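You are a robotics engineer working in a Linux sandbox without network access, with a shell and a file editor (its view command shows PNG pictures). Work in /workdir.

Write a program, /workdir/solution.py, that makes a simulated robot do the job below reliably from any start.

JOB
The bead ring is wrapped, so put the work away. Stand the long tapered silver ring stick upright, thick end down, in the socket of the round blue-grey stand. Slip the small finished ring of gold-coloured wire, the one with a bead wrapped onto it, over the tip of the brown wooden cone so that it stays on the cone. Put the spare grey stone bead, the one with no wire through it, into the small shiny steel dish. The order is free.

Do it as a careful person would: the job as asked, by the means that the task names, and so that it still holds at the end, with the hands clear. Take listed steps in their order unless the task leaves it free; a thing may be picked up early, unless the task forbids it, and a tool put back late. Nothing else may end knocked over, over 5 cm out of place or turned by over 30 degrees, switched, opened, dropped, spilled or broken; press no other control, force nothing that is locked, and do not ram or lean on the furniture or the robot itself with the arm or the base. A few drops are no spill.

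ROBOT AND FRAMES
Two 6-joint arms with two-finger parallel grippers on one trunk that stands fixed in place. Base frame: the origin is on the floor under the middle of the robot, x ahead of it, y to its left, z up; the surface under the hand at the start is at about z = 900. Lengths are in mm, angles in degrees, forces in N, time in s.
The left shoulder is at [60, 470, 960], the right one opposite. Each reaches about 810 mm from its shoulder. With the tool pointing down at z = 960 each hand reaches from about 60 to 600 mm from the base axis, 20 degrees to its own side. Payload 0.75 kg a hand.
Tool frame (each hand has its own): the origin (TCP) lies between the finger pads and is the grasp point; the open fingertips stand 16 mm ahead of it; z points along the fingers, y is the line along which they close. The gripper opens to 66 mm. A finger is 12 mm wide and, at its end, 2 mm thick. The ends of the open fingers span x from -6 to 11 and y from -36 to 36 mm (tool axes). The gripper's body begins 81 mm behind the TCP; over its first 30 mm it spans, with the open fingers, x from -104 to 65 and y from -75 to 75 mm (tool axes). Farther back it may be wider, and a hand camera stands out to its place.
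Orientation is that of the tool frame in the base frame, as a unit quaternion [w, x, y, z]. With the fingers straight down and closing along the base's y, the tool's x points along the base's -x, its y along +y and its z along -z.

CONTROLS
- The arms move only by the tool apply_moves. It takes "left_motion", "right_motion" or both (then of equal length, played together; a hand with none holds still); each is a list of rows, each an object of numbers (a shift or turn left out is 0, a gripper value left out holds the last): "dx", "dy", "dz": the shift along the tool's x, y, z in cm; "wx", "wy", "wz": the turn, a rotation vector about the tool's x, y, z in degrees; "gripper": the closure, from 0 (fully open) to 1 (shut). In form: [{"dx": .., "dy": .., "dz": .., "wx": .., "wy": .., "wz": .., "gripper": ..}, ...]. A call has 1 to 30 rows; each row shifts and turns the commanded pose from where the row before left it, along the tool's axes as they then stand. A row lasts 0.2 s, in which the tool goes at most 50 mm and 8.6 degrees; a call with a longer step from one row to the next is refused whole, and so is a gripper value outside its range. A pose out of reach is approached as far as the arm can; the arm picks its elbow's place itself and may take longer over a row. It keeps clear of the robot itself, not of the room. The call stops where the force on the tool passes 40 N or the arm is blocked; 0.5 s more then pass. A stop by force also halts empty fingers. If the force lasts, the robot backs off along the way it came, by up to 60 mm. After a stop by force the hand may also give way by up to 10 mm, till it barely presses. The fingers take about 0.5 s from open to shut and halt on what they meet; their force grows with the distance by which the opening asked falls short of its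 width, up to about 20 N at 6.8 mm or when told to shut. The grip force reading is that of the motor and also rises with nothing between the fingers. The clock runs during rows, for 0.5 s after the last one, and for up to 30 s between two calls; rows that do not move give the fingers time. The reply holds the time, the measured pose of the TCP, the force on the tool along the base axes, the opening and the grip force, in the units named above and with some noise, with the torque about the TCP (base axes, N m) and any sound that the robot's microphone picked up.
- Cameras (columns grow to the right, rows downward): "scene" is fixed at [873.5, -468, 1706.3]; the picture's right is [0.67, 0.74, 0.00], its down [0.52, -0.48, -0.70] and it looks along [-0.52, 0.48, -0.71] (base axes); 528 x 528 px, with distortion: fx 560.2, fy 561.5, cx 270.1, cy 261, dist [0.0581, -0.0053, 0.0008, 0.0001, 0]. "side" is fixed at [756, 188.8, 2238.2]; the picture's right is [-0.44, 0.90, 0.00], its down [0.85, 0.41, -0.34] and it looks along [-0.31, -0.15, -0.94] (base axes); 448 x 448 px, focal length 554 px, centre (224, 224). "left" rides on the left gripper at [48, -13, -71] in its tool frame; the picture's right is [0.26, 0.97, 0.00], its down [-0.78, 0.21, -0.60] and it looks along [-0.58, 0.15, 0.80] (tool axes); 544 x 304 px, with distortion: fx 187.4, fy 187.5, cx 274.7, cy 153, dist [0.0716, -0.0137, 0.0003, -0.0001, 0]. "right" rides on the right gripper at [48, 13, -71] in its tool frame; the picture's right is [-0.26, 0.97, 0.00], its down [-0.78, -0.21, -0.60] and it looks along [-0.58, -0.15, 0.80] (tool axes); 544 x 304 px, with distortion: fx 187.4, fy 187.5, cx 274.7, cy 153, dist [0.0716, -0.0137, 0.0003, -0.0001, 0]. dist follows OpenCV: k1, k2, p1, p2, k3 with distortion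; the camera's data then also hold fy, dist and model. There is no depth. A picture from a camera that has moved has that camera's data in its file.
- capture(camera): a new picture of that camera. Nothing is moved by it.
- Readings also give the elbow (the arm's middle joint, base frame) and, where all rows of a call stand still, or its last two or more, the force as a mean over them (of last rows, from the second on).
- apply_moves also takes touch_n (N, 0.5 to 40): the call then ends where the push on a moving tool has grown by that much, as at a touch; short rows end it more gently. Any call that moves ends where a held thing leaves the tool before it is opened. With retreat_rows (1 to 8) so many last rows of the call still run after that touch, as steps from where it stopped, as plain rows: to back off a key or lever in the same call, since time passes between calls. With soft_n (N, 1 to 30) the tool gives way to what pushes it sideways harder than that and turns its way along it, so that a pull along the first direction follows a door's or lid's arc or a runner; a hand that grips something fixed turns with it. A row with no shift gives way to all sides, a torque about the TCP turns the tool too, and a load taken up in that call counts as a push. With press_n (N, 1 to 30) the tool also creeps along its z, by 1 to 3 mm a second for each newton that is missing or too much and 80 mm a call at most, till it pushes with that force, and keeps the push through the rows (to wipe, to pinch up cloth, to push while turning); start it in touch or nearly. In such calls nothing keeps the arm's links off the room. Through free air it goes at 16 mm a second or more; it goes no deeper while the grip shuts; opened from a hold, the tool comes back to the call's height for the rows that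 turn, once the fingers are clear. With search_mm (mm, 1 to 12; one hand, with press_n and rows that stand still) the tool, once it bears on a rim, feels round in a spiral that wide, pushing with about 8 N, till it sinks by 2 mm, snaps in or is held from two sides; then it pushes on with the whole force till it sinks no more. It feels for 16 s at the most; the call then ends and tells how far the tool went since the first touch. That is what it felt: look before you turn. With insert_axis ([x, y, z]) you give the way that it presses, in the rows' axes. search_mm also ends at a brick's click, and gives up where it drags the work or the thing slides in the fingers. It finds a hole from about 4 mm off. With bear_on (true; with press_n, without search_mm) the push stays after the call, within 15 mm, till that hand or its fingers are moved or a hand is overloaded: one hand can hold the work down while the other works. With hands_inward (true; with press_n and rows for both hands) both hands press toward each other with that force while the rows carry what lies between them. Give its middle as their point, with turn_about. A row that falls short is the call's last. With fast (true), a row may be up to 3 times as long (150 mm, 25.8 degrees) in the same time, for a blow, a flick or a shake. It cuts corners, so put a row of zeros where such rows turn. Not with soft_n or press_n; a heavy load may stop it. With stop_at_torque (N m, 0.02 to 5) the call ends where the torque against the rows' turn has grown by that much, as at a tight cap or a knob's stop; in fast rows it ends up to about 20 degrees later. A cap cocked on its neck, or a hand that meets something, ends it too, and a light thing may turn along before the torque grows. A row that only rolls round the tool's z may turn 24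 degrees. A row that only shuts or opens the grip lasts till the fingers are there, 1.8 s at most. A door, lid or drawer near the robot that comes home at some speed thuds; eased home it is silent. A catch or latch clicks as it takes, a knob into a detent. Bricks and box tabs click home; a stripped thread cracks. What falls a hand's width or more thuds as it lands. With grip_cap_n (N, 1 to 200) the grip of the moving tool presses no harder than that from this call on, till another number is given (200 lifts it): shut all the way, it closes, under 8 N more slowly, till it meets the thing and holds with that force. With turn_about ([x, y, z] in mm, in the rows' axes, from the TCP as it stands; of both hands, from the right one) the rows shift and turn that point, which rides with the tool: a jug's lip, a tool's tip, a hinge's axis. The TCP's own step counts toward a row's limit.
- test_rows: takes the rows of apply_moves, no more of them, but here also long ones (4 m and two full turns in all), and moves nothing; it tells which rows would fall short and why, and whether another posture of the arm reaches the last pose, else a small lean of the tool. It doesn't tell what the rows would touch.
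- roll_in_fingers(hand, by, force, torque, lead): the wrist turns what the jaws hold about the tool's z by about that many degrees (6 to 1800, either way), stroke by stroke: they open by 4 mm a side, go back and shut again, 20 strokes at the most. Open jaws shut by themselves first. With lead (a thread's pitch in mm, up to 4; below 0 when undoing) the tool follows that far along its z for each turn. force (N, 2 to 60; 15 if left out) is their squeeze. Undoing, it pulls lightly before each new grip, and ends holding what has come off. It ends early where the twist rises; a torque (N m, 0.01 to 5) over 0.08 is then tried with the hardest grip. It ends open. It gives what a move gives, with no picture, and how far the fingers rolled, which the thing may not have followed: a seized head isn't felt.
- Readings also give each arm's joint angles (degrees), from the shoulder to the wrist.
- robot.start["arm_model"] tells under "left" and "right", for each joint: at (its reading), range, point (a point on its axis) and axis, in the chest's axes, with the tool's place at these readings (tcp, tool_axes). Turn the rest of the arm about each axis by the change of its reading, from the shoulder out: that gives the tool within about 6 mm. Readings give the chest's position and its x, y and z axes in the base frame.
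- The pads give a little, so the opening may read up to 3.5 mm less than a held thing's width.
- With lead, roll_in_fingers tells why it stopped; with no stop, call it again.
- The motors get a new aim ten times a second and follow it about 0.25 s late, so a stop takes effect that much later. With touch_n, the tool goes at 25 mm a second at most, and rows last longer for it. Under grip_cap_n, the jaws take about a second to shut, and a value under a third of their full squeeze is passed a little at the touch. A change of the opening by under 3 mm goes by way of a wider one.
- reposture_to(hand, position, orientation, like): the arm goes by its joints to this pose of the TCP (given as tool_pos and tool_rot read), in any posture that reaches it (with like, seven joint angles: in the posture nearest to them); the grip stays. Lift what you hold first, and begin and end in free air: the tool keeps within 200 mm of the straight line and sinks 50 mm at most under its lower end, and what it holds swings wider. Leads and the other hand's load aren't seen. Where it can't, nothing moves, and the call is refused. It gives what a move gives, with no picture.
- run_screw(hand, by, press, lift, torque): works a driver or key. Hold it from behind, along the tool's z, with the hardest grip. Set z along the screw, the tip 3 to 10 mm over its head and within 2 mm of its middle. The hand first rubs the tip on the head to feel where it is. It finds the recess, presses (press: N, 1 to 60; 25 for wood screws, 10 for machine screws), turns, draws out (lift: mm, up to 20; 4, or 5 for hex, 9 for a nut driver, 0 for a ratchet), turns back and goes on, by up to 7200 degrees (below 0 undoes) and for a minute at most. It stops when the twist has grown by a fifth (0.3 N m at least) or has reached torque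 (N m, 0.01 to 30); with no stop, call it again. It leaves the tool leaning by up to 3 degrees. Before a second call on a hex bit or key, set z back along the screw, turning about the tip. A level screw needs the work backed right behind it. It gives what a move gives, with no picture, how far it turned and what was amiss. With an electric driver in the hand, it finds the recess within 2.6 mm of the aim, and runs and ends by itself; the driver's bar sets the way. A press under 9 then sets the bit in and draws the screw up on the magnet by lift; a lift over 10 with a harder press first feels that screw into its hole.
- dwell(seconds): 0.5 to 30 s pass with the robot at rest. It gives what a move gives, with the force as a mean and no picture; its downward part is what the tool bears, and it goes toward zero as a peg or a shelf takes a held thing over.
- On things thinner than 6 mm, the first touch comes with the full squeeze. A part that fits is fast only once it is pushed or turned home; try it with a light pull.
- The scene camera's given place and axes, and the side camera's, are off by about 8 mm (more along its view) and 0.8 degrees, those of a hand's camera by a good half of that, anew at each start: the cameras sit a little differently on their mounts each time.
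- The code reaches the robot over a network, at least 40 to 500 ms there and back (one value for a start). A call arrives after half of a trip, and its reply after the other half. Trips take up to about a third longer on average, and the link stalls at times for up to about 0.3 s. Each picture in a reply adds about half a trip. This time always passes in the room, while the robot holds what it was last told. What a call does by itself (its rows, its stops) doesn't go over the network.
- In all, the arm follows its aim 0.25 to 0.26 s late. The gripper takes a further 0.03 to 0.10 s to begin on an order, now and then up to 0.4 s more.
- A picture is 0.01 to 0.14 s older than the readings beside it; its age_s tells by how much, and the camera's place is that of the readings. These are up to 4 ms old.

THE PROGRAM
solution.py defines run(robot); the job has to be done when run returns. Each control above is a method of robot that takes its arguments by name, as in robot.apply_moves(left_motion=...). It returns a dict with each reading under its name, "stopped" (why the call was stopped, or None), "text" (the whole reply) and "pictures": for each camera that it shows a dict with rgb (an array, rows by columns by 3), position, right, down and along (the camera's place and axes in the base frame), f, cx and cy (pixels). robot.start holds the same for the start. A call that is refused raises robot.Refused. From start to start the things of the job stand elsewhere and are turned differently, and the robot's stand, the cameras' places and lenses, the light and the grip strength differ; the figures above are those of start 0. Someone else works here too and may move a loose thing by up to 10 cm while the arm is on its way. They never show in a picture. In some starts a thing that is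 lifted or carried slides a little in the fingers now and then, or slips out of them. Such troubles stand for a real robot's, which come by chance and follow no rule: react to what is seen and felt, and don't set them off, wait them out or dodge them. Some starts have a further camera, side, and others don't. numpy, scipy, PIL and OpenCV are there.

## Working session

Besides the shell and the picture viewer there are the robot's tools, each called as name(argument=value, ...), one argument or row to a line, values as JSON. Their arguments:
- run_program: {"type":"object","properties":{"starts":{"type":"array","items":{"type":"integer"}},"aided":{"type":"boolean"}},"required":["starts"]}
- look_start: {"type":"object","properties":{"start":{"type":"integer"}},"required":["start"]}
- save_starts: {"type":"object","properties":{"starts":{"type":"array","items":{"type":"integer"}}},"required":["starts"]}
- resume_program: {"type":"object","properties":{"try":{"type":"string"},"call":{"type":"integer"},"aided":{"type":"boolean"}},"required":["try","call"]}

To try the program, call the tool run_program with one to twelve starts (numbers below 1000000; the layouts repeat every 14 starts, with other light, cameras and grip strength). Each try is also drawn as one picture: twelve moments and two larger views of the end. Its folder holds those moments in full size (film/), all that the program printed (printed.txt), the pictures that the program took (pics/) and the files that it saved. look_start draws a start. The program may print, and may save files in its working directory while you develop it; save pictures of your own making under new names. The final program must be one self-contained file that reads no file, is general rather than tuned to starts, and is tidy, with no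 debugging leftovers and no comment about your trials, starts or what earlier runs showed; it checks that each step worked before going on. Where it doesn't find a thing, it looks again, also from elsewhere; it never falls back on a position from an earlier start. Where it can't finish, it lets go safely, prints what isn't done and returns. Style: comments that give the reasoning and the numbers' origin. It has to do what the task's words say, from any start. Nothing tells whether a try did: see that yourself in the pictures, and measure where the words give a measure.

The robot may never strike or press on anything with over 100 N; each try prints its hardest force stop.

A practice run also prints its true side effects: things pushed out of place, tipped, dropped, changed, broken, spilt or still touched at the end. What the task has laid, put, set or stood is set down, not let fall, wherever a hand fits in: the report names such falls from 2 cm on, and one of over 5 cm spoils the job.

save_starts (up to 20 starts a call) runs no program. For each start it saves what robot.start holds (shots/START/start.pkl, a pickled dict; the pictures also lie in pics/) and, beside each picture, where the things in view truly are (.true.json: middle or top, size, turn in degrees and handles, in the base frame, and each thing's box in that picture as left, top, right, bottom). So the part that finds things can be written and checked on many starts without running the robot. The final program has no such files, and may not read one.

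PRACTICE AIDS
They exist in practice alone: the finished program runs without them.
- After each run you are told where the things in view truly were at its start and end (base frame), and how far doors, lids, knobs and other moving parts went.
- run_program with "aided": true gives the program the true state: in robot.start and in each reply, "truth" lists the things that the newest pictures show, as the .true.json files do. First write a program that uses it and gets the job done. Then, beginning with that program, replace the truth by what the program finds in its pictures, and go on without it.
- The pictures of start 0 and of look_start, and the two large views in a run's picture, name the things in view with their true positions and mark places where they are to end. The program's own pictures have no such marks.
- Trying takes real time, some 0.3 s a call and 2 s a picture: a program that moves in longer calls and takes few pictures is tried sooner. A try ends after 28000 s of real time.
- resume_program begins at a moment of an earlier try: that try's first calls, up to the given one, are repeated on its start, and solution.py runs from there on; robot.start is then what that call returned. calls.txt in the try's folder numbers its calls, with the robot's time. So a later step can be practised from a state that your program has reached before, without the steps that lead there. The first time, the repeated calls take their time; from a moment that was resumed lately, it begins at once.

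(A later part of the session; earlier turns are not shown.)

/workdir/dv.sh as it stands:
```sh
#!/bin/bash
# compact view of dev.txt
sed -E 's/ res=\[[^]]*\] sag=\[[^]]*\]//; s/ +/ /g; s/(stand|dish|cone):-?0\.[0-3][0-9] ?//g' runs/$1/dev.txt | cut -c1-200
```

run_program(
  starts=[40,42,50,58,59,60,61,62,63,64,65,66],
  aided=true,
)

```text
start 40: the program ran to its end; ended at 285 s after 112 calls; force stops 0; side effects: none; picture: runs/020_start40/film.png
truly, at the start (base frame, mm): stone bead middle [372.0, -311.0, 903.0], turned 133.0 degrees; weighing dish middle [458.0, -371.0, 915.0], turned -45.0 degrees; wrapped bead ring middle [300.0, 126.0, 904.0], turned 132.0 degrees; ring cone middle [423.0, 220.0, 939.0], turned -25.0 degrees; ring stick middle [645.0, -161.0, 910.0], turned -90.0 degrees; ring stick stand socket top [360.0, -20.0, 912.0], turned -90.0 degrees; ring stick stand middle [360.0, -20.0, 930.0], turned -90.0 degrees
truly, at the end (base frame, mm): stone bead middle [458.0, -373.0, 907.0], turned -170.0 degrees; weighing dish middle [458.0, -371.0, 915.0], turned -45.0 degrees; wrapped bead ring middle [420.0, 222.0, 942.0], turned 149.0 degrees; ring cone middle [423.0, 220.0, 939.0], turned -25.0 degrees; ring stick middle [360.0, -20.0, 1057.0], turned -41.0 degrees; ring stick stand socket top [360.0, -20.0, 912.0], turned -90.0 degrees; rawhide mallet middle [563.0, 591.0, 919.0], turned 86.0 degrees; steel bench block middle [630.0, 400.0, 909.0], turned -82.0 degrees
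truly, parts that move: rings drawer slides from 0 (shut) to 340 (open) mm: 0 at the start, 0 to 0 on the way, 0 at the end; chain-nose pliers handle turns from 34 (shut) to 0 (open) degrees: 34 at the start, 34 to 34 on the way, 34 at the end; wire nippers handle turns from 20 (shut) to 0 (open) degrees: 20 at the start, 20 to 20 on the way, 20 at the end; green ring box lid turns from 0 (shut) to 95 (open) degrees: -0 at the start, -0 to -0 on the way, -0 at the end; measuring drawer slides from 0 (shut) to 340 (open) mm: 0 at the start, 0 to 0 on the way, 0 at the end

start 42: the program ran to its end; ended at 314 s after 119 calls; force stops 0; side effects: none; picture: runs/020_start42/film.png
truly, at the start (base frame, mm): stone bead middle [255.0, -116.0, 903.0], turned -6.0 degrees; weighing dish middle [457.0, -153.0, 915.0], turned 130.0 degrees; wrapped bead ring middle [317.0, 301.0, 904.0], turned -1.0 degrees; ring cone middle [420.0, 323.0, 939.0], turned -112.0 degrees; ring stick middle [645.0, 39.0, 910.0], turned -90.0 degrees; ring stick stand socket top [360.0, 180.0, 912.0], turned -90.0 degrees; ring stick stand middle [360.0, 180.0, 930.0], turned -90.0 degrees
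truly, at the end (base frame, mm): stone bead middle [456.0, -153.0, 907.0], turned 38.0 degrees; weighing dish middle [457.0, -153.0, 915.0], turned 130.0 degrees; wrapped bead ring middle [417.0, 324.0, 944.0], turned 164.0 degrees; ring cone middle [420.0, 323.0, 939.0], turned -112.0 degrees; ring stick middle [360.0, 179.0, 1057.0], turned -142.0 degrees; ring stick stand socket top [360.0, 180.0, 912.0], turned -90.0 degrees; ring stick stand middle [360.0, 180.0, 930.0], turned -90.0 degrees; measuring drawer middle [456.0, -495.0, 767.0], slid to 0.0 (shut 0.0, open 340.0); steel bench block middle [630.0, 600.0, 909.0], turned -82.0 degrees; bench brush middle [641.0, -512.0, 907.0], turned 5.0 degrees
truly, parts that move: measuring drawer slides from 0 (shut) to 340 (open) mm: 0 at the start, 0 to 0 on the way, 0 at the end; chain-nose pliers handle turns from 34 (shut) to 0 (open) degrees: 34 at the start, 34 to 34 on the way, 34 at the end; wire nippers handle turns from 20 (shut) to 0 (open) degrees: 20 at the start, 20 to 20 on the way, 20 at the end

start 50: the program ran to its end; ended at 314 s after 117 calls; force stops 0; side effects: none; picture: runs/020_start50/film.png
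truly, at the start (base frame, mm): stone bead middle [270.0, -311.0, 903.0], turned -52.0 degrees; weighing dish middle [427.0, -350.0, 915.0], turned 38.0 degrees; wrapped bead ring middle [268.0, 71.0, 904.0], turned -129.0 degrees; ring cone middle [470.0, 54.0, 939.0], turned -41.0 degrees; ring stick middle [645.0, -211.0, 910.0], turned -90.0 degrees; ring stick stand socket top [360.0, -70.0, 912.0], turned -90.0 degrees; ring stick stand middle [360.0, -70.0, 930.0], turned -90.0 degrees; rawhide mallet middle [563.0, 541.0, 919.0], turned 86.0 degrees; steel bench block middle [630.0, 350.0, 909.0], turned -82.0 degrees
truly, at the end (base frame, mm): stone bead middle [429.0, -350.0, 907.0], turned 17.0 degrees; weighing dish middle [427.0, -350.0, 915.0], turned 38.0 degrees; wrapped bead ring middle [466.0, 57.0, 942.0], turned 145.0 degrees; ring cone middle [469.0, 55.0, 939.0], turned -40.0 degrees; ring stick middle [360.0, -70.0, 1057.0], turned -45.0 degrees; ring stick stand socket top [360.0, -70.0, 912.0], turned -90.0 degrees; rawhide mallet middle [563.0, 541.0, 919.0], turned 86.0 degrees; steel bench block middle [630.0, 350.0, 909.0], turned -82.0 degrees
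truly, parts that move: wire nippers handle turns from 20 (shut) to 0 (open) degrees: 20 at the start, 20 to 20 on the way, 20 at the end

start 58: the program ran to its end; ended at 313 s after 117 calls; force stops 0; side effects: none; picture: runs/020_start58/film.png
truly, at the start (base frame, mm): stone bead middle [466.0, -262.0, 903.0], turned 144.0 degrees; weighing dish middle [417.0, -363.0, 915.0], turned 9.0 degrees; wrapped bead ring middle [304.0, 69.0, 904.0], turned 20.0 degrees; ring cone middle [471.0, 121.0, 939.0], turned 177.0 degrees; ring stick middle [645.0, -161.0, 910.0], turned -90.0 degrees; ring stick stand socket top [360.0, -20.0, 912.0], turned -90.0 degrees; rawhide mallet middle [563.0, 591.0, 919.0], turned 86.0 degrees; steel bench block middle [630.0, 400.0, 909.0], turned -82.0 degrees; ring stick stand middle [360.0, -20.0, 930.0], turned -90.0 degrees; green ring box lid middle [720.0, 540.0, 932.0], turned to -0.0 degrees (shut 0.0, open 95.0); ring box middle [720.0, 540.0, 912.0], turned -90.0 degrees
truly, at the end (base frame, mm): weighing dish middle [417.0, -363.0, 915.0], turned 9.0 degrees; wrapped bead ring middle [533.0, 68.0, 943.0], turned 144.0 degrees; ring cone middle [535.0, 66.0, 939.0], turned 173.0 degrees; ring stick middle [360.0, -20.0, 1057.0], turned -41.0 degrees; ring stick stand socket top [360.0, -20.0, 912.0], turned -90.0 degrees; rawhide mallet middle [563.0, 591.0, 919.0], turned 86.0 degrees; steel bench block middle [630.0, 400.0, 909.0], turned -82.0 degrees
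truly, parts that move: green ring box lid turns from 0 (shut) to 95 (open) degrees: -0 at the start, -0 to -0 on the way, -0 at the end; wire nippers handle turns from 20 (shut) to 0 (open) degrees: 20 at the start, 20 to 20 on the way, 20 at the end

start 59: the program ran to its end; ended at 297 s after 114 calls; force stops 0; side effects: none; picture: runs/020_start59/film.png
truly, at the start (base frame, mm): stone bead middle [388.0, -265.0, 903.0], turned 177.0 degrees; weighing dish middle [457.0, -388.0, 915.0], turned -176.0 degrees; wrapped bead ring middle [273.0, 142.0, 904.0], turned 138.0 degrees; ring cone middle [438.0, 170.0, 939.0], turned -166.0 degrees; ring stick middle [645.0, -211.0, 910.0], turned -90.0 degrees; ring stick stand socket top [360.0, -70.0, 912.0], turned -90.0 degrees; wire tail middle [249.0, 129.0, 903.0], turned 139.0 degrees; ring stick stand middle [360.0, -70.0, 930.0], turned -90.0 degrees
truly, at the end (base frame, mm): stone bead middle [458.0, -385.0, 907.0], turned -168.0 degrees; weighing dish middle [457.0, -388.0, 915.0], turned -176.0 degrees; wrapped bead ring middle [435.0, 172.0, 942.0], turned 142.0 degrees; ring cone middle [438.0, 170.0, 939.0], turned -166.0 degrees; ring stick middle [360.0, -70.0, 1057.0], turned -44.0 degrees; ring stick stand socket top [360.0, -70.0, 912.0], turned -90.0 degrees; rawhide mallet middle [563.0, 541.0, 919.0], turned 86.0 degrees; steel bench block middle [630.0, 350.0, 909.0], turned -82.0 degrees
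truly, parts that move: rings drawer slides from 0 (shut) to 340 (open) mm: 0 at the start, 0 to 0 on the way, 0 at the end; wire nippers handle turns from 20 (shut) to 0 (open) degrees: 20 at the start, 20 to 20 on the way, 20 at the end; chain-nose pliers handle turns from 34 (shut) to 0 (open) degrees: 34 at the start, 34 to 34 on the way, 34 at the end; green ring box lid turns from 0 (shut) to 95 (open) degrees: -0 at the start, -0 to -0 on the way, -0 at the end

start 60: the program ran to its end; ended at 321 s after 119 calls; force stops 0; side effects: none; picture: runs/020_start60/film.png
truly, at the start (base frame, mm): stone bead middle [428.0, -210.0, 903.0], turned 122.0 degrees; weighing dish middle [300.0, -263.0, 915.0], turned -173.0 degrees; wrapped bead ring middle [369.0, 254.0, 904.0], turned -116.0 degrees; ring cone middle [438.0, 187.0, 939.0], turned 106.0 degrees; ring stick middle [645.0, -111.0, 910.0], turned -90.0 degrees; ring stick stand socket top [360.0, 30.0, 912.0], turned -90.0 degrees; ring stick stand middle [360.0, 30.0, 930.0], turned -90.0 degrees
truly, at the end (base frame, mm): stone bead middle [303.0, -267.0, 907.0], turned -141.0 degrees; weighing dish middle [300.0, -263.0, 915.0], turned -173.0 degrees; wrapped bead ring middle [493.0, 263.0, 942.0], turned 138.0 degrees; ring cone middle [496.0, 261.0, 939.0], turned 114.0 degrees; ring stick middle [360.0, 30.0, 1057.0], turned -40.0 degrees; ring stick stand socket top [360.0, 30.0, 912.0], turned -90.0 degrees; steel bench block middle [630.0, 450.0, 909.0], turned -82.0 degrees; rawhide mallet middle [563.0, 641.0, 919.0], turned 86.0 degrees; measuring drawer middle [456.0, -645.0, 767.0], slid to 0.0 (shut 0.0, open 340.0)
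truly, parts that move: measuring drawer slides from 0 (shut) to 340 (open) mm: 0 at the start, 0 to 0 on the way, 0 at the end; wire nippers handle turns from 20 (shut) to 0 (open) degrees: 20 at the start, 20 to 20 on the way, 20 at the end; rings drawer slides from 0 (shut) to 340 (open) mm: 0 at the start, 0 to 0 on the way, 0 at the end; green ring box lid turns from 0 (shut) to 95 (open) degrees: -0 at the start, -0 to -0 on the way, -0 at the end

start 61: the program ran to its end; ended at 298 s after 117 calls; force stops 0; side effects: none; picture: runs/020_start61/film.png
truly, at the start (base frame, mm): stone bead middle [304.0, -139.0, 903.0], turned -79.0 degrees; weighing dish middle [347.0, -366.0, 915.0], turned 91.0 degrees; wrapped bead ring middle [301.0, 119.0, 904.0], turned 74.0 degrees; ring cone middle [424.0, 191.0, 939.0], turned 7.0 degrees; ring stick middle [645.0, -161.0, 910.0], turned -90.0 degrees; ring stick stand socket top [360.0, -20.0, 912.0], turned -90.0 degrees; ring stick stand middle [360.0, -20.0, 930.0], turned -90.0 degrees
truly, at the end (base frame, mm): stone bead middle [346.0, -366.0, 907.0], turned 19.0 degrees; weighing dish middle [347.0, -366.0, 915.0], turned 91.0 degrees; wrapped bead ring middle [421.0, 193.0, 942.0], turned 143.0 degrees; ring cone middle [424.0, 191.0, 939.0], turned 7.0 degrees; ring stick middle [360.0, -20.0, 1057.0], turned -40.0 degrees; ring stick stand socket top [360.0, -20.0, 912.0], turned -90.0 degrees; rawhide mallet middle [563.0, 591.0, 919.0], turned 86.0 degrees; steel bench block middle [630.0, 400.0, 909.0], turned -82.0 degrees
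truly, parts that move: rings drawer slides from 0 (shut) to 340 (open) mm: 0 at the start, 0 to 0 on the way, 0 at the end; wire nippers handle turns from 20 (shut) to 0 (open) degrees: 20 at the start, 20 to 20 on the way, 20 at the end; measuring drawer slides from 0 (shut) to 340 (open) mm: 0 at the start, 0 to 0 on the way, 0 at the end

start 62: the program ran to its end; ended at 588 s after 196 calls; force stops 0; side effects: none; picture: runs/020_start62/film.png
truly, at the start (base frame, mm): stone bead middle [382.0, -163.0, 903.0], turned 133.0 degrees; weighing dish middle [473.0, -393.0, 915.0], turned -168.0 degrees; wrapped bead ring middle [386.0, 133.0, 904.0], turned -111.0 degrees; ring cone middle [481.0, -12.0, 939.0], turned -1.0 degrees; ring stick middle [645.0, -161.0, 910.0], turned -90.0 degrees; ring stick stand socket top [360.0, -20.0, 912.0], turned -90.0 degrees; ring stick stand middle [360.0, -20.0, 930.0], turned -90.0 degrees
truly, at the end (base frame, mm): stone bead middle [473.0, -393.0, 907.0], turned -172.0 degrees; weighing dish middle [473.0, -393.0, 915.0], turned -168.0 degrees; wrapped bead ring middle [386.0, 133.0, 904.0], turned -111.0 degrees; ring cone middle [546.0, -61.0, 939.0], turned -1.0 degrees; ring stick middle [360.0, -20.0, 1057.0], turned -41.0 degrees; ring stick stand socket top [360.0, -20.0, 912.0], turned -90.0 degrees; wire tail middle [407.0, 116.0, 903.0], turned -110.0 degrees
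truly, parts that move: rings drawer slides from 0 (shut) to 340 (open) mm: 0 at the start, 0 to 0 on the way, 0 at the end; chain-nose pliers handle turns from 34 (shut) to 0 (open) degrees: 34 at the start, 34 to 34 on the way, 34 at the end; wire nippers handle turns from 20 (shut) to 0 (open) degrees: 20 at the start, 20 to 20 on the way, 20 at the end; measuring drawer slides from 0 (shut) to 340 (open) mm: 0 at the start, 0 to 0 on the way, 0 at the end
Trouble: the right arm cannot get at the ring
Trouble: the right arm cannot get at the ring
Trouble: the right arm cannot get at the ring
Trouble: the right arm cannot get at the ring
Trouble: the right arm cannot get at the ring
Not done, or not seen to be: the ring on to the cone

start 63: the program ran to its end; ended at 373 s after 121 calls; force stops 0; side effects: none; picture: runs/020_start63/film.png
truly, at the start (base frame, mm): stone bead middle [441.0, -371.0, 903.0], turned 132.0 degrees; weighing dish middle [315.0, -342.0, 915.0], turned 15.0 degrees; wrapped bead ring middle [315.0, 105.0, 904.0], turned -99.0 degrees; ring cone middle [437.0, 197.0, 939.0], turned 20.0 degrees; ring stick middle [645.0, -161.0, 910.0], turned -90.0 degrees; ring stick stand socket top [360.0, -20.0, 912.0], turned -90.0 degrees; ring stick stand middle [360.0, -20.0, 930.0], turned -90.0 degrees
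truly, at the end (base frame, mm): stone bead middle [313.0, -344.0, 907.0], turned -154.0 degrees; weighing dish middle [315.0, -342.0, 915.0], turned 15.0 degrees; wrapped bead ring middle [434.0, 198.0, 943.0], turned 149.0 degrees; ring cone middle [437.0, 197.0, 939.0], turned 20.0 degrees; ring stick middle [360.0, -20.0, 1057.0], turned -42.0 degrees; ring stick stand socket top [360.0, -20.0, 912.0], turned -90.0 degrees; rawhide mallet middle [563.0, 591.0, 919.0], turned 86.0 degrees; steel bench block middle [630.0, 400.0, 909.0], turned -82.0 degrees
truly, parts that move: rings drawer slides from 0 (shut) to 340 (open) mm: 0 at the start, 0 to 0 on the way, 0 at the end; wire nippers handle turns from 20 (shut) to 0 (open) degrees: 20 at the start, 20 to 20 on the way, 20 at the end; measuring drawer slides from 0 (shut) to 340 (open) mm: 0 at the start, 0 to 0 on the way, 0 at the end; chain-nose pliers handle turns from 34 (shut) to 0 (open) degrees: 34 at the start, 34 to 34 on the way, 34 at the end; green ring box lid turns from 0 (shut) to 95 (open) degrees: -0 at the start, -0 to -0 on the way, -0 at the end

start 64: the program ran to its end; ended at 293 s after 118 calls; force stops 0; side effects: none; picture: runs/020_start64/film.png
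truly, at the start (base frame, mm): stone bead middle [270.0, -311.0, 903.0], turned -52.0 degrees; weighing dish middle [427.0, -350.0, 915.0], turned 38.0 degrees; wrapped bead ring middle [268.0, 71.0, 904.0], turned -129.0 degrees; ring cone middle [470.0, 54.0, 939.0], turned -41.0 degrees; ring stick middle [645.0, -211.0, 910.0], turned -90.0 degrees; ring stick stand socket top [360.0, -70.0, 912.0], turned -90.0 degrees; ring stick stand middle [360.0, -70.0, 930.0], turned -90.0 degrees
truly, at the end (base frame, mm): weighing dish middle [427.0, -350.0, 915.0], turned 38.0 degrees; wrapped bead ring middle [437.0, -7.0, 944.0], turned -130.0 degrees; ring cone middle [439.0, -4.0, 939.0], turned -44.0 degrees; ring stick middle [360.0, -70.0, 1057.0], turned -43.0 degrees; ring stick stand socket top [360.0, -70.0, 912.0], turned -90.0 degrees; rawhide mallet middle [563.0, 541.0, 919.0], turned 86.0 degrees; steel bench block middle [630.0, 350.0, 909.0], turned -82.0 degrees
truly, parts that move: wire nippers handle turns from 20 (shut) to 0 (open) degrees: 20 at the start, 20 to 20 on the way, 20 at the end; rings drawer slides from 0 (shut) to 340 (open) mm: 0 at the start, 0 to 0 on the way, 0 at the end

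start 65: the program ran to its end; ended at 296 s after 118 calls; force stops 0; side effects: none; picture: runs/020_start65/film.png
truly, at the start (base frame, mm): stone bead middle [438.0, -281.0, 903.0], turned 134.0 degrees; weighing dish middle [309.0, -332.0, 915.0], turned 85.0 degrees; wrapped bead ring middle [339.0, 165.0, 904.0], turned 167.0 degrees; ring cone middle [467.0, 85.0, 939.0], turned 80.0 degrees; ring stick middle [645.0, -161.0, 910.0], turned -90.0 degrees; ring stick stand socket top [360.0, -20.0, 912.0], turned -90.0 degrees; ring stick stand middle [360.0, -20.0, 930.0], turned -90.0 degrees
truly, at the end (base frame, mm): stone bead middle [307.0, -333.0, 907.0], turned -154.0 degrees; weighing dish middle [309.0, -332.0, 915.0], turned 85.0 degrees; wrapped bead ring middle [464.0, 87.0, 942.0], turned 140.0 degrees; ring cone middle [467.0, 85.0, 939.0], turned 80.0 degrees; ring stick middle [360.0, -20.0, 1057.0], turned -42.0 degrees; ring stick stand socket top [360.0, -20.0, 912.0], turned -90.0 degrees; steel bench block middle [630.0, 400.0, 909.0], turned -82.0 degrees
truly, parts that move: wire nippers handle turns from 20 (shut) to 0 (open) degrees: 20 at the start, 20 to 20 on the way, 20 at the end; measuring drawer slides from 0 (shut) to 340 (open) mm: 0 at the start, 0 to 0 on the way, 0 at the end

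start 66: the program ran to its end; ended at 881 s after 295 calls; force stops 0; side effects: none; picture: runs/020_start66/film.png
truly, at the start (base frame, mm): stone bead middle [360.0, -69.0, 903.0], turned -169.0 degrees; weighing dish middle [460.0, -332.0, 915.0], turned -102.0 degrees; wrapped bead ring middle [245.0, 267.0, 904.0], turned 84.0 degrees; ring cone middle [465.0, 120.0, 939.0], turned -98.0 degrees; ring stick middle [645.0, -61.0, 910.0], turned -90.0 degrees; ring stick stand socket top [360.0, 80.0, 912.0], turned -90.0 degrees; ring stick stand middle [360.0, 80.0, 930.0], turned -90.0 degrees
truly, at the end (base frame, mm): stone bead middle [455.0, -317.0, 907.0], turned -159.0 degrees; weighing dish middle [460.0, -332.0, 915.0], turned -102.0 degrees; wrapped bead ring middle [321.0, 174.0, 913.0], turned 4.0 degrees; ring cone middle [465.0, 120.0, 939.0], turned -98.0 degrees; ring stick middle [360.0, 80.0, 1057.0], turned -36.0 degrees; ring stick stand socket top [360.0, 80.0, 912.0], turned -90.0 degrees; wire tail middle [344.0, 163.0, 903.0], turned 131.0 degrees; steel bench block middle [630.0, 500.0, 909.0], turned -82.0 degrees; measuring drawer middle [456.0, -595.0, 767.0], slid to 0.0 (shut 0.0, open 340.0); rawhide mallet middle [563.0, 691.0, 919.0], turned 86.0 degrees
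truly, parts that move: measuring drawer slides from 0 (shut) to 340 (open) mm: 0 at the start, 0 to 0 on the way, 0 at the end; chain-nose pliers handle turns from 34 (shut) to 0 (open) degrees: 34 at the start, 34 to 34 on the way, 34 at the end; wire nippers handle turns from 20 (shut) to 0 (open) degrees: 20 at the start, 20 to 20 on the way, 20 at the end; green ring box lid turns from 0 (shut) to 95 (open) degrees: -0 at the start, -0 to -0 on the way, -0 at the end; rings drawer slides from 0 (shut) to 340 (open) mm: 0 at the start, 0 to 0 on the way, 0 at the end; pliers drawer slides from 0 (shut) to 340 (open) mm: 0 at the start, 0 to 0 on the way, 0 at the end; finishing drawer slides from 0 (shut) to 340 (open) mm: 0 at the start, 0 to 0 on the way, 0 at the end
   !! stopped stopped in row 11 (left hand): the held thing left the tool; the commanded pose is now the measured one
Trouble: the left arm stopped: stopped in row 11 (left hand): the held thing left the tool; the commanded pose is now the measured one
Trouble: the ring is nowhere to be seen
Trouble: the ring is nowhere to be seen
```

```bash
cd /workdir && ./dv.sh 020_start66 | sed -n 30,130p | cut -c1-170
```

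```text
 29 r t=100 travel<view to=[ 446. -341. 1030.] err=[ 0.4 -1.5 -0.3] f=[ 5. 0. -1.] gap=65.9
 LOOK 30 r ('dish',) ok 0.2s dish:0.98 [m1 d2.2 n72 r0.50]
 FINDS [-5.75 10.54 0. 0. 0. -5.23] 0.67
 31 r t=105 travel<park to=[ 300. -470. 1149.] err=[-2.1 -2.4 1.5] f=[2. 0. 2.] gap=65.9
 32 l t=110 travel<view to=[ 452. 114. 1031.] err=[-2.4 -4. 3.5] f=[-14. 13. -9.] gap=66.1
 LOOK 33 l ('ring',) MISS 0.7s cone:0.85 [m0 d0.5 n62 r0.31]
 34 l t=114 travel<view to=[ 422. 95. 1030.] err=[-1.5 -2.6 -0.7] f=[ 11. -12. 8.] gap=66.1
 LOOK 35 l ('ring',) MISS 1.4s stand:0.86 [m0 d0.4 n55 r0.20] cone:0.81 [m0 d0.2 n64 r0.33]
 36 l t=120 travel<view to=[ 393. 156. 1030.] err=[ 0.4 1. -5.1] f=[-1. 1. -4.] gap=66.1
 LOOK 37 l ('ring',) MISS 1.2s stand:0.60 cone:0.89 [m0 d0.8 n77 r0.34]
 38 l t=126 travel<park to=[ 300. 470. 1150.] err=[-2.3 2.9 0.3] f=[-1. -1. 0.] gap=66.1
 39 r t=131 travel<view to=[ 341. -76. 1030.] err=[-1.1 2.6 4.8] f=[2. 4. 3.] gap=65.9
 LOOK 40 r ('ring',) MISS 0.7s stand:0.55 cone:0.97 [m0 d1.8 n87 r0.19]
 41 r t=137 travel<park to=[ 300. -470. 1150.] err=[-0.2 -1.2 -1. ] f=[ 3. -1. 2.] gap=65.9
 42 l t=141 travel<view to=[ 230. 295. 1030.] err=[-0.8 -0.3 2.6] f=[-2. 1. -4.] gap=66.1
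 LOOK 43 l ('ring',) ok 1.4s stand:0.93 [m0 d2.3 n111 r0.23] cone:0.94 [m0 d0.3 n88 r0.23] ring*:0.76 [m0 d0.8 n52 r0.53]
 44 l t=147 travel<approach to=[248. 257. 952.] err=[-0.2 -0.2 0.4] f=[ 2. -2. -1.] gap=36.0
 LOOK 45 l ('ring',) ok 0.7s stand:0.56 ring:0.90 [m0 d0.3 n52 r0.60]
 46 l t=151 line<grasp to=[248. 257. 930.] err=[ 0.5 -0.6 -0.2] f=[ 1. 0. -2.] gap=36.0
 47 l t=154 line<grasp to=[248. 257. 912.] err=[ 0.4 -1.1 4.5] f=[-2. 2. 10.] gap=35.1
 48 l t=156 grasp<take_ring to=[249. 256. 917.] err=[-0.5 -0.4 0.6] f=[-6. 5. -4.] gap=36.0
 LOOK 49 l ('ring',) ok 1.9s stand:0.42 ring:0.83 [m0 d0.7 n52 r0.49]
 50 l GRIP (0, 10) gap=19.8 gf=9.3 tip=[248.2 258.8 900.9]
 51 l t=164 line<lift to=[249. 256. 942.] err=[ 0.6 -1. 0.4] f=[ 4. -5. 3.] gap=19.8
 LOOK 52 l ('ring',) ok 2.3s ring:0.78 [m4 d0.7 n44 r0.39]
 !! stopped stopped in row 11 (left hand): the held thing left the tool; the commanded pose is now the measured one
 53 l t=170 travel<approach to=[ 469. 111. 1017.] err=[-99. 52. -27.] f=[ 14. -12. 4.] gap=8.6
Trouble: the left arm stopped: stopped in row 11 (left hand): the held thing left the tool; the commanded pose is now the measured one
 54 l t=172 recover<attempt to=[370. 164. 990.] err=[-1.8 -0. -0. ] f=[ 5. -4. -3.] gap=0.0
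 55 l t=175 line<recover to=[ 369. 165. 1040.] err=[-2.9 1.6 4.1] f=[ 8. -7. 4.] gap=0.0
 56 l t=178 travel<view to=[ 447. 132. 1030.] err=[-1.8 1.4 6.4] f=[ 0. -0. 2.] gap=66.1
 LOOK 57 l ('cone',) ok 0.4s cone:0.86 [m0 d0.3 n66 r0.27]
 FINDS [-0.17 0.93 -7.76 0. 0. 47.52] 0.11
 FINDS [ 1.11 0.43 2.01 -4.99 10.27 0. ] 0.02
 58 l t=184 travel<park to=[ 300. 470. 1150.] err=[-0.2 5.9 1. ] f=[ 1. -1. 2.] gap=66.1
 59 r t=190 travel<view to=[ 414. 38. 1031.] err=[-5.8 5.3 2.3] f=[-2. -3. -0.] gap=65.9
 LOOK 60 r ('cone',) ok 0.5s cone:0.93 [m0 d1.6 n78 r0.28]
 FINDS [ 1.38 0.84 6.63 0. 0. 49.09] 0.32
 FINDS [ 2.11 -1.98 -7.67 7.37 10.63 0. ] -0.03
 61 r t=197 travel<park to=[ 299. -470. 1150.] err=[ 2. -2.2 -3. ] f=[-0. 0. -1.] gap=65.9
 62 l t=202 travel<view to=[ 447. 132. 1030.] err=[-2.4 -3.7 -0.7] f=[10. -9. 7.] gap=66.1
 LOOK 63 l ('cone',) ok 0.4s cone:0.85 [m0 d0.3 n67 r0.19]
 64 l t=206 travel<view to=[ 352. 87. 1030.] err=[-2.5 -0.8 -3.4] f=[ 2. -3. 0.] gap=66.1
 LOOK 65 l ('stand',) ok 0.9s stand:0.83 [m0 d0.5 n85 r0.23] cone:0.43 cone:0.46
 66 l t=212 travel<park to=[ 300. 470. 1150.] err=[1.3 6.6 1.6] f=[-2. 0. -4.] gap=66.1
 67 r t=218 travel<view to=[ 337. 31. 1031.] err=[-5.2 2.8 6.5] f=[-12. -24. -12.] gap=65.9
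 LOOK 68 r ('stand',) ok 0.8s stand:0.72 [m0 d1.4 n89 r0.42] cone:0.95 [m0 d0.3 n86 r0.24]
 69 r t=224 travel<view to=[ 500. -97. 1031.] err=[-3.2 5.4 -4. ] f=[-6. -5. -3.] gap=65.9
 LOOK 70 r ('stick',) ok 0.9s lying_stick:0.88 [m0 d1.1 n89 r0.54]
 71 r t=230 travel<view to=[ 446. -342. 1030.] err=[ 0.1 0.8 -5.8] f=[8. 3. 1.] gap=65.9
 LOOK 72 r ('dish',) ok 0.3s dish:0.97 [m1 d2.2 n72 r0.53]
 73 r t=234 travel<park to=[ 300. -470. 1149.] err=[-4.4 -2.7 -1.3] f=[ 1. -0. 0.] gap=65.9
 74 l t=239 travel<view to=[ 357. 179. 1030.] err=[-0.2 -1. 2.8] f=[-1. 2. -1.] gap=66.1
 LOOK 75 l ('ring',) MISS 0.9s stand:0.58 cone:0.92 [m0 d0.6 n79 r0.23] ring:0.20 ring*:0.44
 76 l t=245 travel<park to=[ 300. 470. 1150.] err=[-0.1 5.1 -0.2] f=[ 1. -1. 2.] gap=66.1
 79 l t=251 travel<view to=[ 393. 156. 1030.] err=[-4.1 -3.3 1.1] f=[-6. 4. -3.] gap=66.1
 LOOK 80 l ('ring',) MISS 1.3s stand:0.65 cone:0.90 [m0 d0.2 n77 r0.34]
 81 l t=256 travel<view to=[ 307. 156. 1030.] err=[-0.4 -1.1 -1.4] f=[ 3. -4. -0.] gap=66.1
 LOOK 82 l ('ring',) MISS 1.0s stand:0.88 [m0 d0.9 n96 r0.18] cone:0.78 [m0 d0.2 n71 r0.22]
 83 l t=261 travel<view to=[ 418. 101. 1030.] err=[-1.2 -1.1 0.5] f=[-7. 8. -5.] gap=66.1
 LOOK 84 l ('ring',) MISS 1.0s stand:0.84 [m0 d0.4 n51 r0.21] cone:0.88 [m0 d0.3 n69 r0.31]
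 85 l t=265 travel<view to=[ 460. 110. 1030.] err=[ 0.1 0.5 -0.4] f=[ 4. -4. 2.] gap=66.1
 LOOK 86 l ('ring',) MISS 0.5s cone:0.81 [m0 d0.3 n63 r0.30]
 87 l t=272 travel<view to=[ 531. 559. 1030.] err=[ 3.7 2.5 -13.6] f=[-3. -1. -4.] gap=66.1
 LOOK 88 l ('ring',) MISS 0.2s
 89 l t=277 travel<park to=[ 300. 470. 1150.] err=[-1.5 7.7 2. ] f=[4. 1. 6.] gap=66.1
 90 r t=280 travel<view to=[ 331. -630. 1030.] err=[ 1. 1.7 -2.6] f=[-0. -2. 0.] gap=65.9
 LOOK 91 r ('ring',) MISS 0.1s
 92 r t=285 travel<park to=[ 300. -470. 1150.] err=[-0.8 -1.5 -0.3] f=[-2. 0. -5.] gap=65.9
 93 l t=289 travel<view to=[ 339. 210. 1030.] err=[-3.2 -1.1 3.5] f=[-1. 2. -4.] gap=66.1
 LOOK 94 l ('ring',) MISS 0.8s stand:0.49 cone:0.92 [m0 d0.9 n85 r0.22] ring*:0.45
 95 l t=294 travel<view to=[ 341. 112. 1030.] err=[-1.8 -1. -0.9] f=[ 6. -8. 4.] gap=66.1
 LOOK 96 l ('ring',) MISS 1.0s stand:0.86 [m0 d0.4 n88 r0.21] cone:0.47
 97 l t=299 travel<view to=[ 438. 209. 1030.] err=[-0.9 -1.2 1.7] f=[-11. 8. -6.] gap=66.1
 LOOK 98 l ('ring',) MISS 0.8s stand:0.74 [m0 d0.6 n63 r0.24] cone:0.53
 99 l t=304 travel<view to=[ 241. 212. 1030.] err=[-0.2 -0.3 0.1] f=[ 3. -3. 1.] gap=66.1
 LOOK 100 l ('ring',) MISS 1.1s stand:0.90 [m0 d1.3 n110 r0.25] cone:0.94 [m0 d0.3 n87 r0.21] ring*:0.46
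101 l t=309 travel<view to=[ 337. 308. 1030.] err=[-0. -0.1 -0.1] f=[-5. 3. -4.] gap=66.1
 LOOK 102 l ('ring',) MISS 1.3s cone:0.46
103 l t=315 travel<view to=[ 243. 113. 1030.] err=[-1.8 0.3 -1.1] f=[-1. -2. 2.] gap=66.1
 LOOK 104 l ('ring',) MISS 0.6s stand:0.60 
105 l t=320 travel<view to=[ 436. 306. 1030.] err=[1.6 1.3 0.3] f=[ 1. -2. 2.] gap=66.1
 LOOK 106 l ('ring',) MISS 0.8s 
107 l t=326 travel<view to=[ 336. 23. 1030.] err=[-0.2 -1.3 -0.7] f=[ 5. -9. 6.] gap=66.1
 LOOK 108 l ('ring',) MISS 1.2s stand:0.77 [m0 d0.5 n59 r0.24] cone:0.92 [m0 d0.4 n80 r0.26]
109 l t=333 travel<view to=[ 238. 310. 1030.] err=[-1. 0.5 2.6] f=[-1. -1. -2.] gap=66.1
 LOOK 110 l ('ring',) MISS 1.1s stand:0.74 [m0 d0.9 n83 r0.22] cone:0.94 [m0 d0.2 n87 r0.23]
111 l t=340 travel<view to=[ 527. 213. 1030.] err=[ 0.3 -1.4 -3.8] f=[-18. 10. -10.] gap=66.1
 LOOK 112 l ('ring',) MISS 0.4s cone:0.66 [m0 d0.7 n53 r0.27]
113 l t=345 travel<view to=[ 417. 39. 1031.] err=[-1.1 -1.7 -9.3] f=[ 2. -2. -4.] gap=66.1
 LOOK 114 l ('ring',) MISS 0.9s cone:0.88 [m0 d0.4 n72 r0.28]
115 l t=350 travel<view to=[ 510. 130. 1031.] err=[-1.1 0.8 -1.6] f=[-9. 6. -8.] gap=66.1
 LOOK 116 l ('ring',) MISS 0.2s
117 l t=355 travel<view to=[ 244. 14. 1030.] err=[-0.4 0.6 -2.8] f=[ 2. -2. -0.] gap=66.1
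 LOOK 118 l ('ring',) MISS 0.7s stand:0.84 [m0 d0.5 n92 r0.21] cone:0.88 [m0 d0.4 n65 r0.21]
119 l t=361 travel<view to=[ 536. 305. 1030.] err=[2.2 2.9 3.9] f=[ 6. -1. 3.] gap=66.1
 LOOK 120 l ('ring',) MISS 0.3s
121 l t=367 travel<view to=[ 335. 404. 1030.] err=[1.8 0.9 1.3] f=[ 5. -1. -0.] gap=66.1
 LOOK 122 l ('ring',) MISS 0.6s ring*:0.46
123 l t=371 travel<view to=[ 435. 403. 1030.] err=[-0.8 -0.5 0.1] f=[-6. 1. -4.] gap=66.1
 LOOK 124 l ('ring',) MISS 0.2s
```

View /workdir/runs/020_start66/film.png

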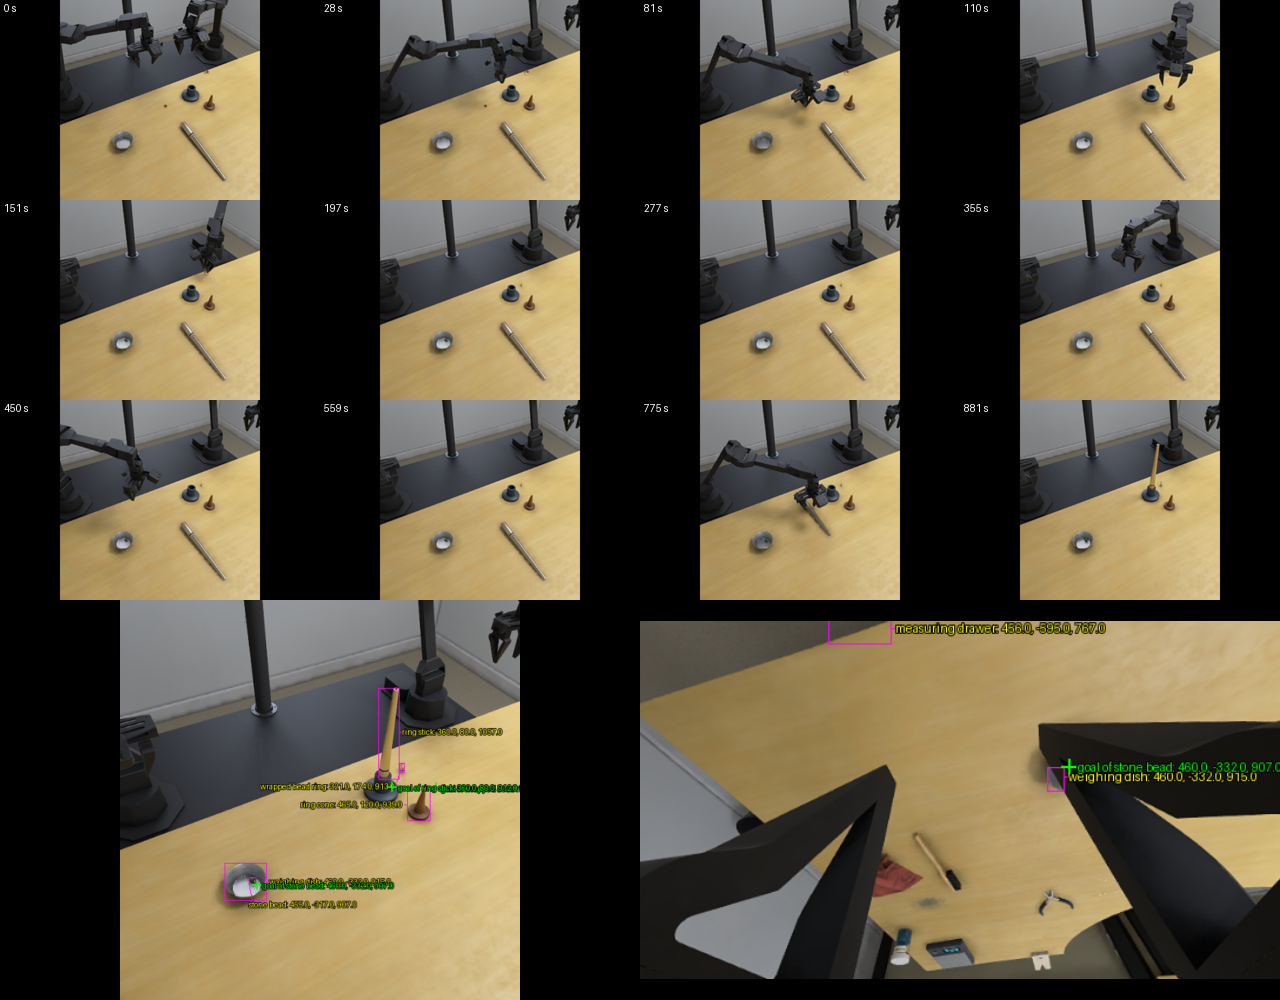

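```bash
cd /workdir && cat co.py | head -30; cat mont.py | head -20; ls runs/020_start66/pics | head -5; ls runs/020_start66/pics | grep -E "^0(75|80|82|94)|^100"
```

```text
import sys,cv2,numpy as np
from mont import mont
# co.py run scale x0 y0 x1 y1 calls...   crops of the overlays (picture pixels)
sc=float(sys.argv[2])/2; x0,y0,x1,y1=[2*int(a) for a in sys.argv[3:7]]
ims=[]
for i in map(int,sys.argv[7:]):
    im=cv2.resize(cv2.imread(f'/workdir/runs/{sys.argv[1]}/o{i:03d}.jpg')[y0:y1,x0:x1],None,fx=sc,fy=sc,interpolation=cv2.INTER_CUBIC); cv2.putText(im,str(i),(3,14),0,0.5,(0,0,255),1); ims.append(im)
mont(ims,'pics/m.png',max(1,int(1600//ims[0].shape[1])))
import sys,cv2,numpy as np,glob
def mont(files,out,cols=3,scale=1,label=True):
    ims=[]
    for f in files:
        im=cv2.imread(f) if isinstance(f,str) else f
        if scale!=1: im=cv2.resize(im,None,fx=scale,fy=scale,interpolation=cv2.INTER_CUBIC if scale>1 else cv2.INTER_AREA)
        if label and isinstance(f,str): cv2.putText(im,f.split('/')[-1][:-4],(3,14),0,0.5,(0,0,255),1)
        ims.append(im)
    h=max(i.shape[0] for i in ims); w=max(i.shape[1] for i in ims)
    ims=[cv2.copyMakeBorder(i,0,h-i.shape[0],0,w-i.shape[1],0) for i in ims]
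    while len(ims)%cols: ims.append(np.zeros_like(ims[0]))
    cv2.imwrite(out,np.vstack([np.hstack(ims[k:k+cols]) for k in range(0,len(ims),cols)]))
if __name__=='__main__':
    mont(sys.argv[3:],'pics/m.png',int(sys.argv[1]),float(sys.argv[2]))
000_left.json
000_left.png
000_right.json
000_right.png
000_scene.json
100_left.json
100_left.png
```

```bash
cd /workdir && ls runs/020_start66/pics | grep png | sed -n 15,45p | tr '\n' ' '; python3 co.py 020_start66 1.45 0 0 544 304 75 82 94 100
```

```text
043_right.png 047_left.png 049_left.png 052_left.png 056_right.png 060_left.png 062_left.png 067_left.png 071_left.png 077_left.png 081_right.png 085_left.png 087_left.png 091_right.png 093_right.png 096_right.png 100_left.png 102_scene.png 103_side.png 105_left.png 107_left.png 110_left.png 112_left.png 114_left.png 118_right.png 121_left.png 124_left.png 126_left.png 128_left.png 130_left.png 133_left.png 
```

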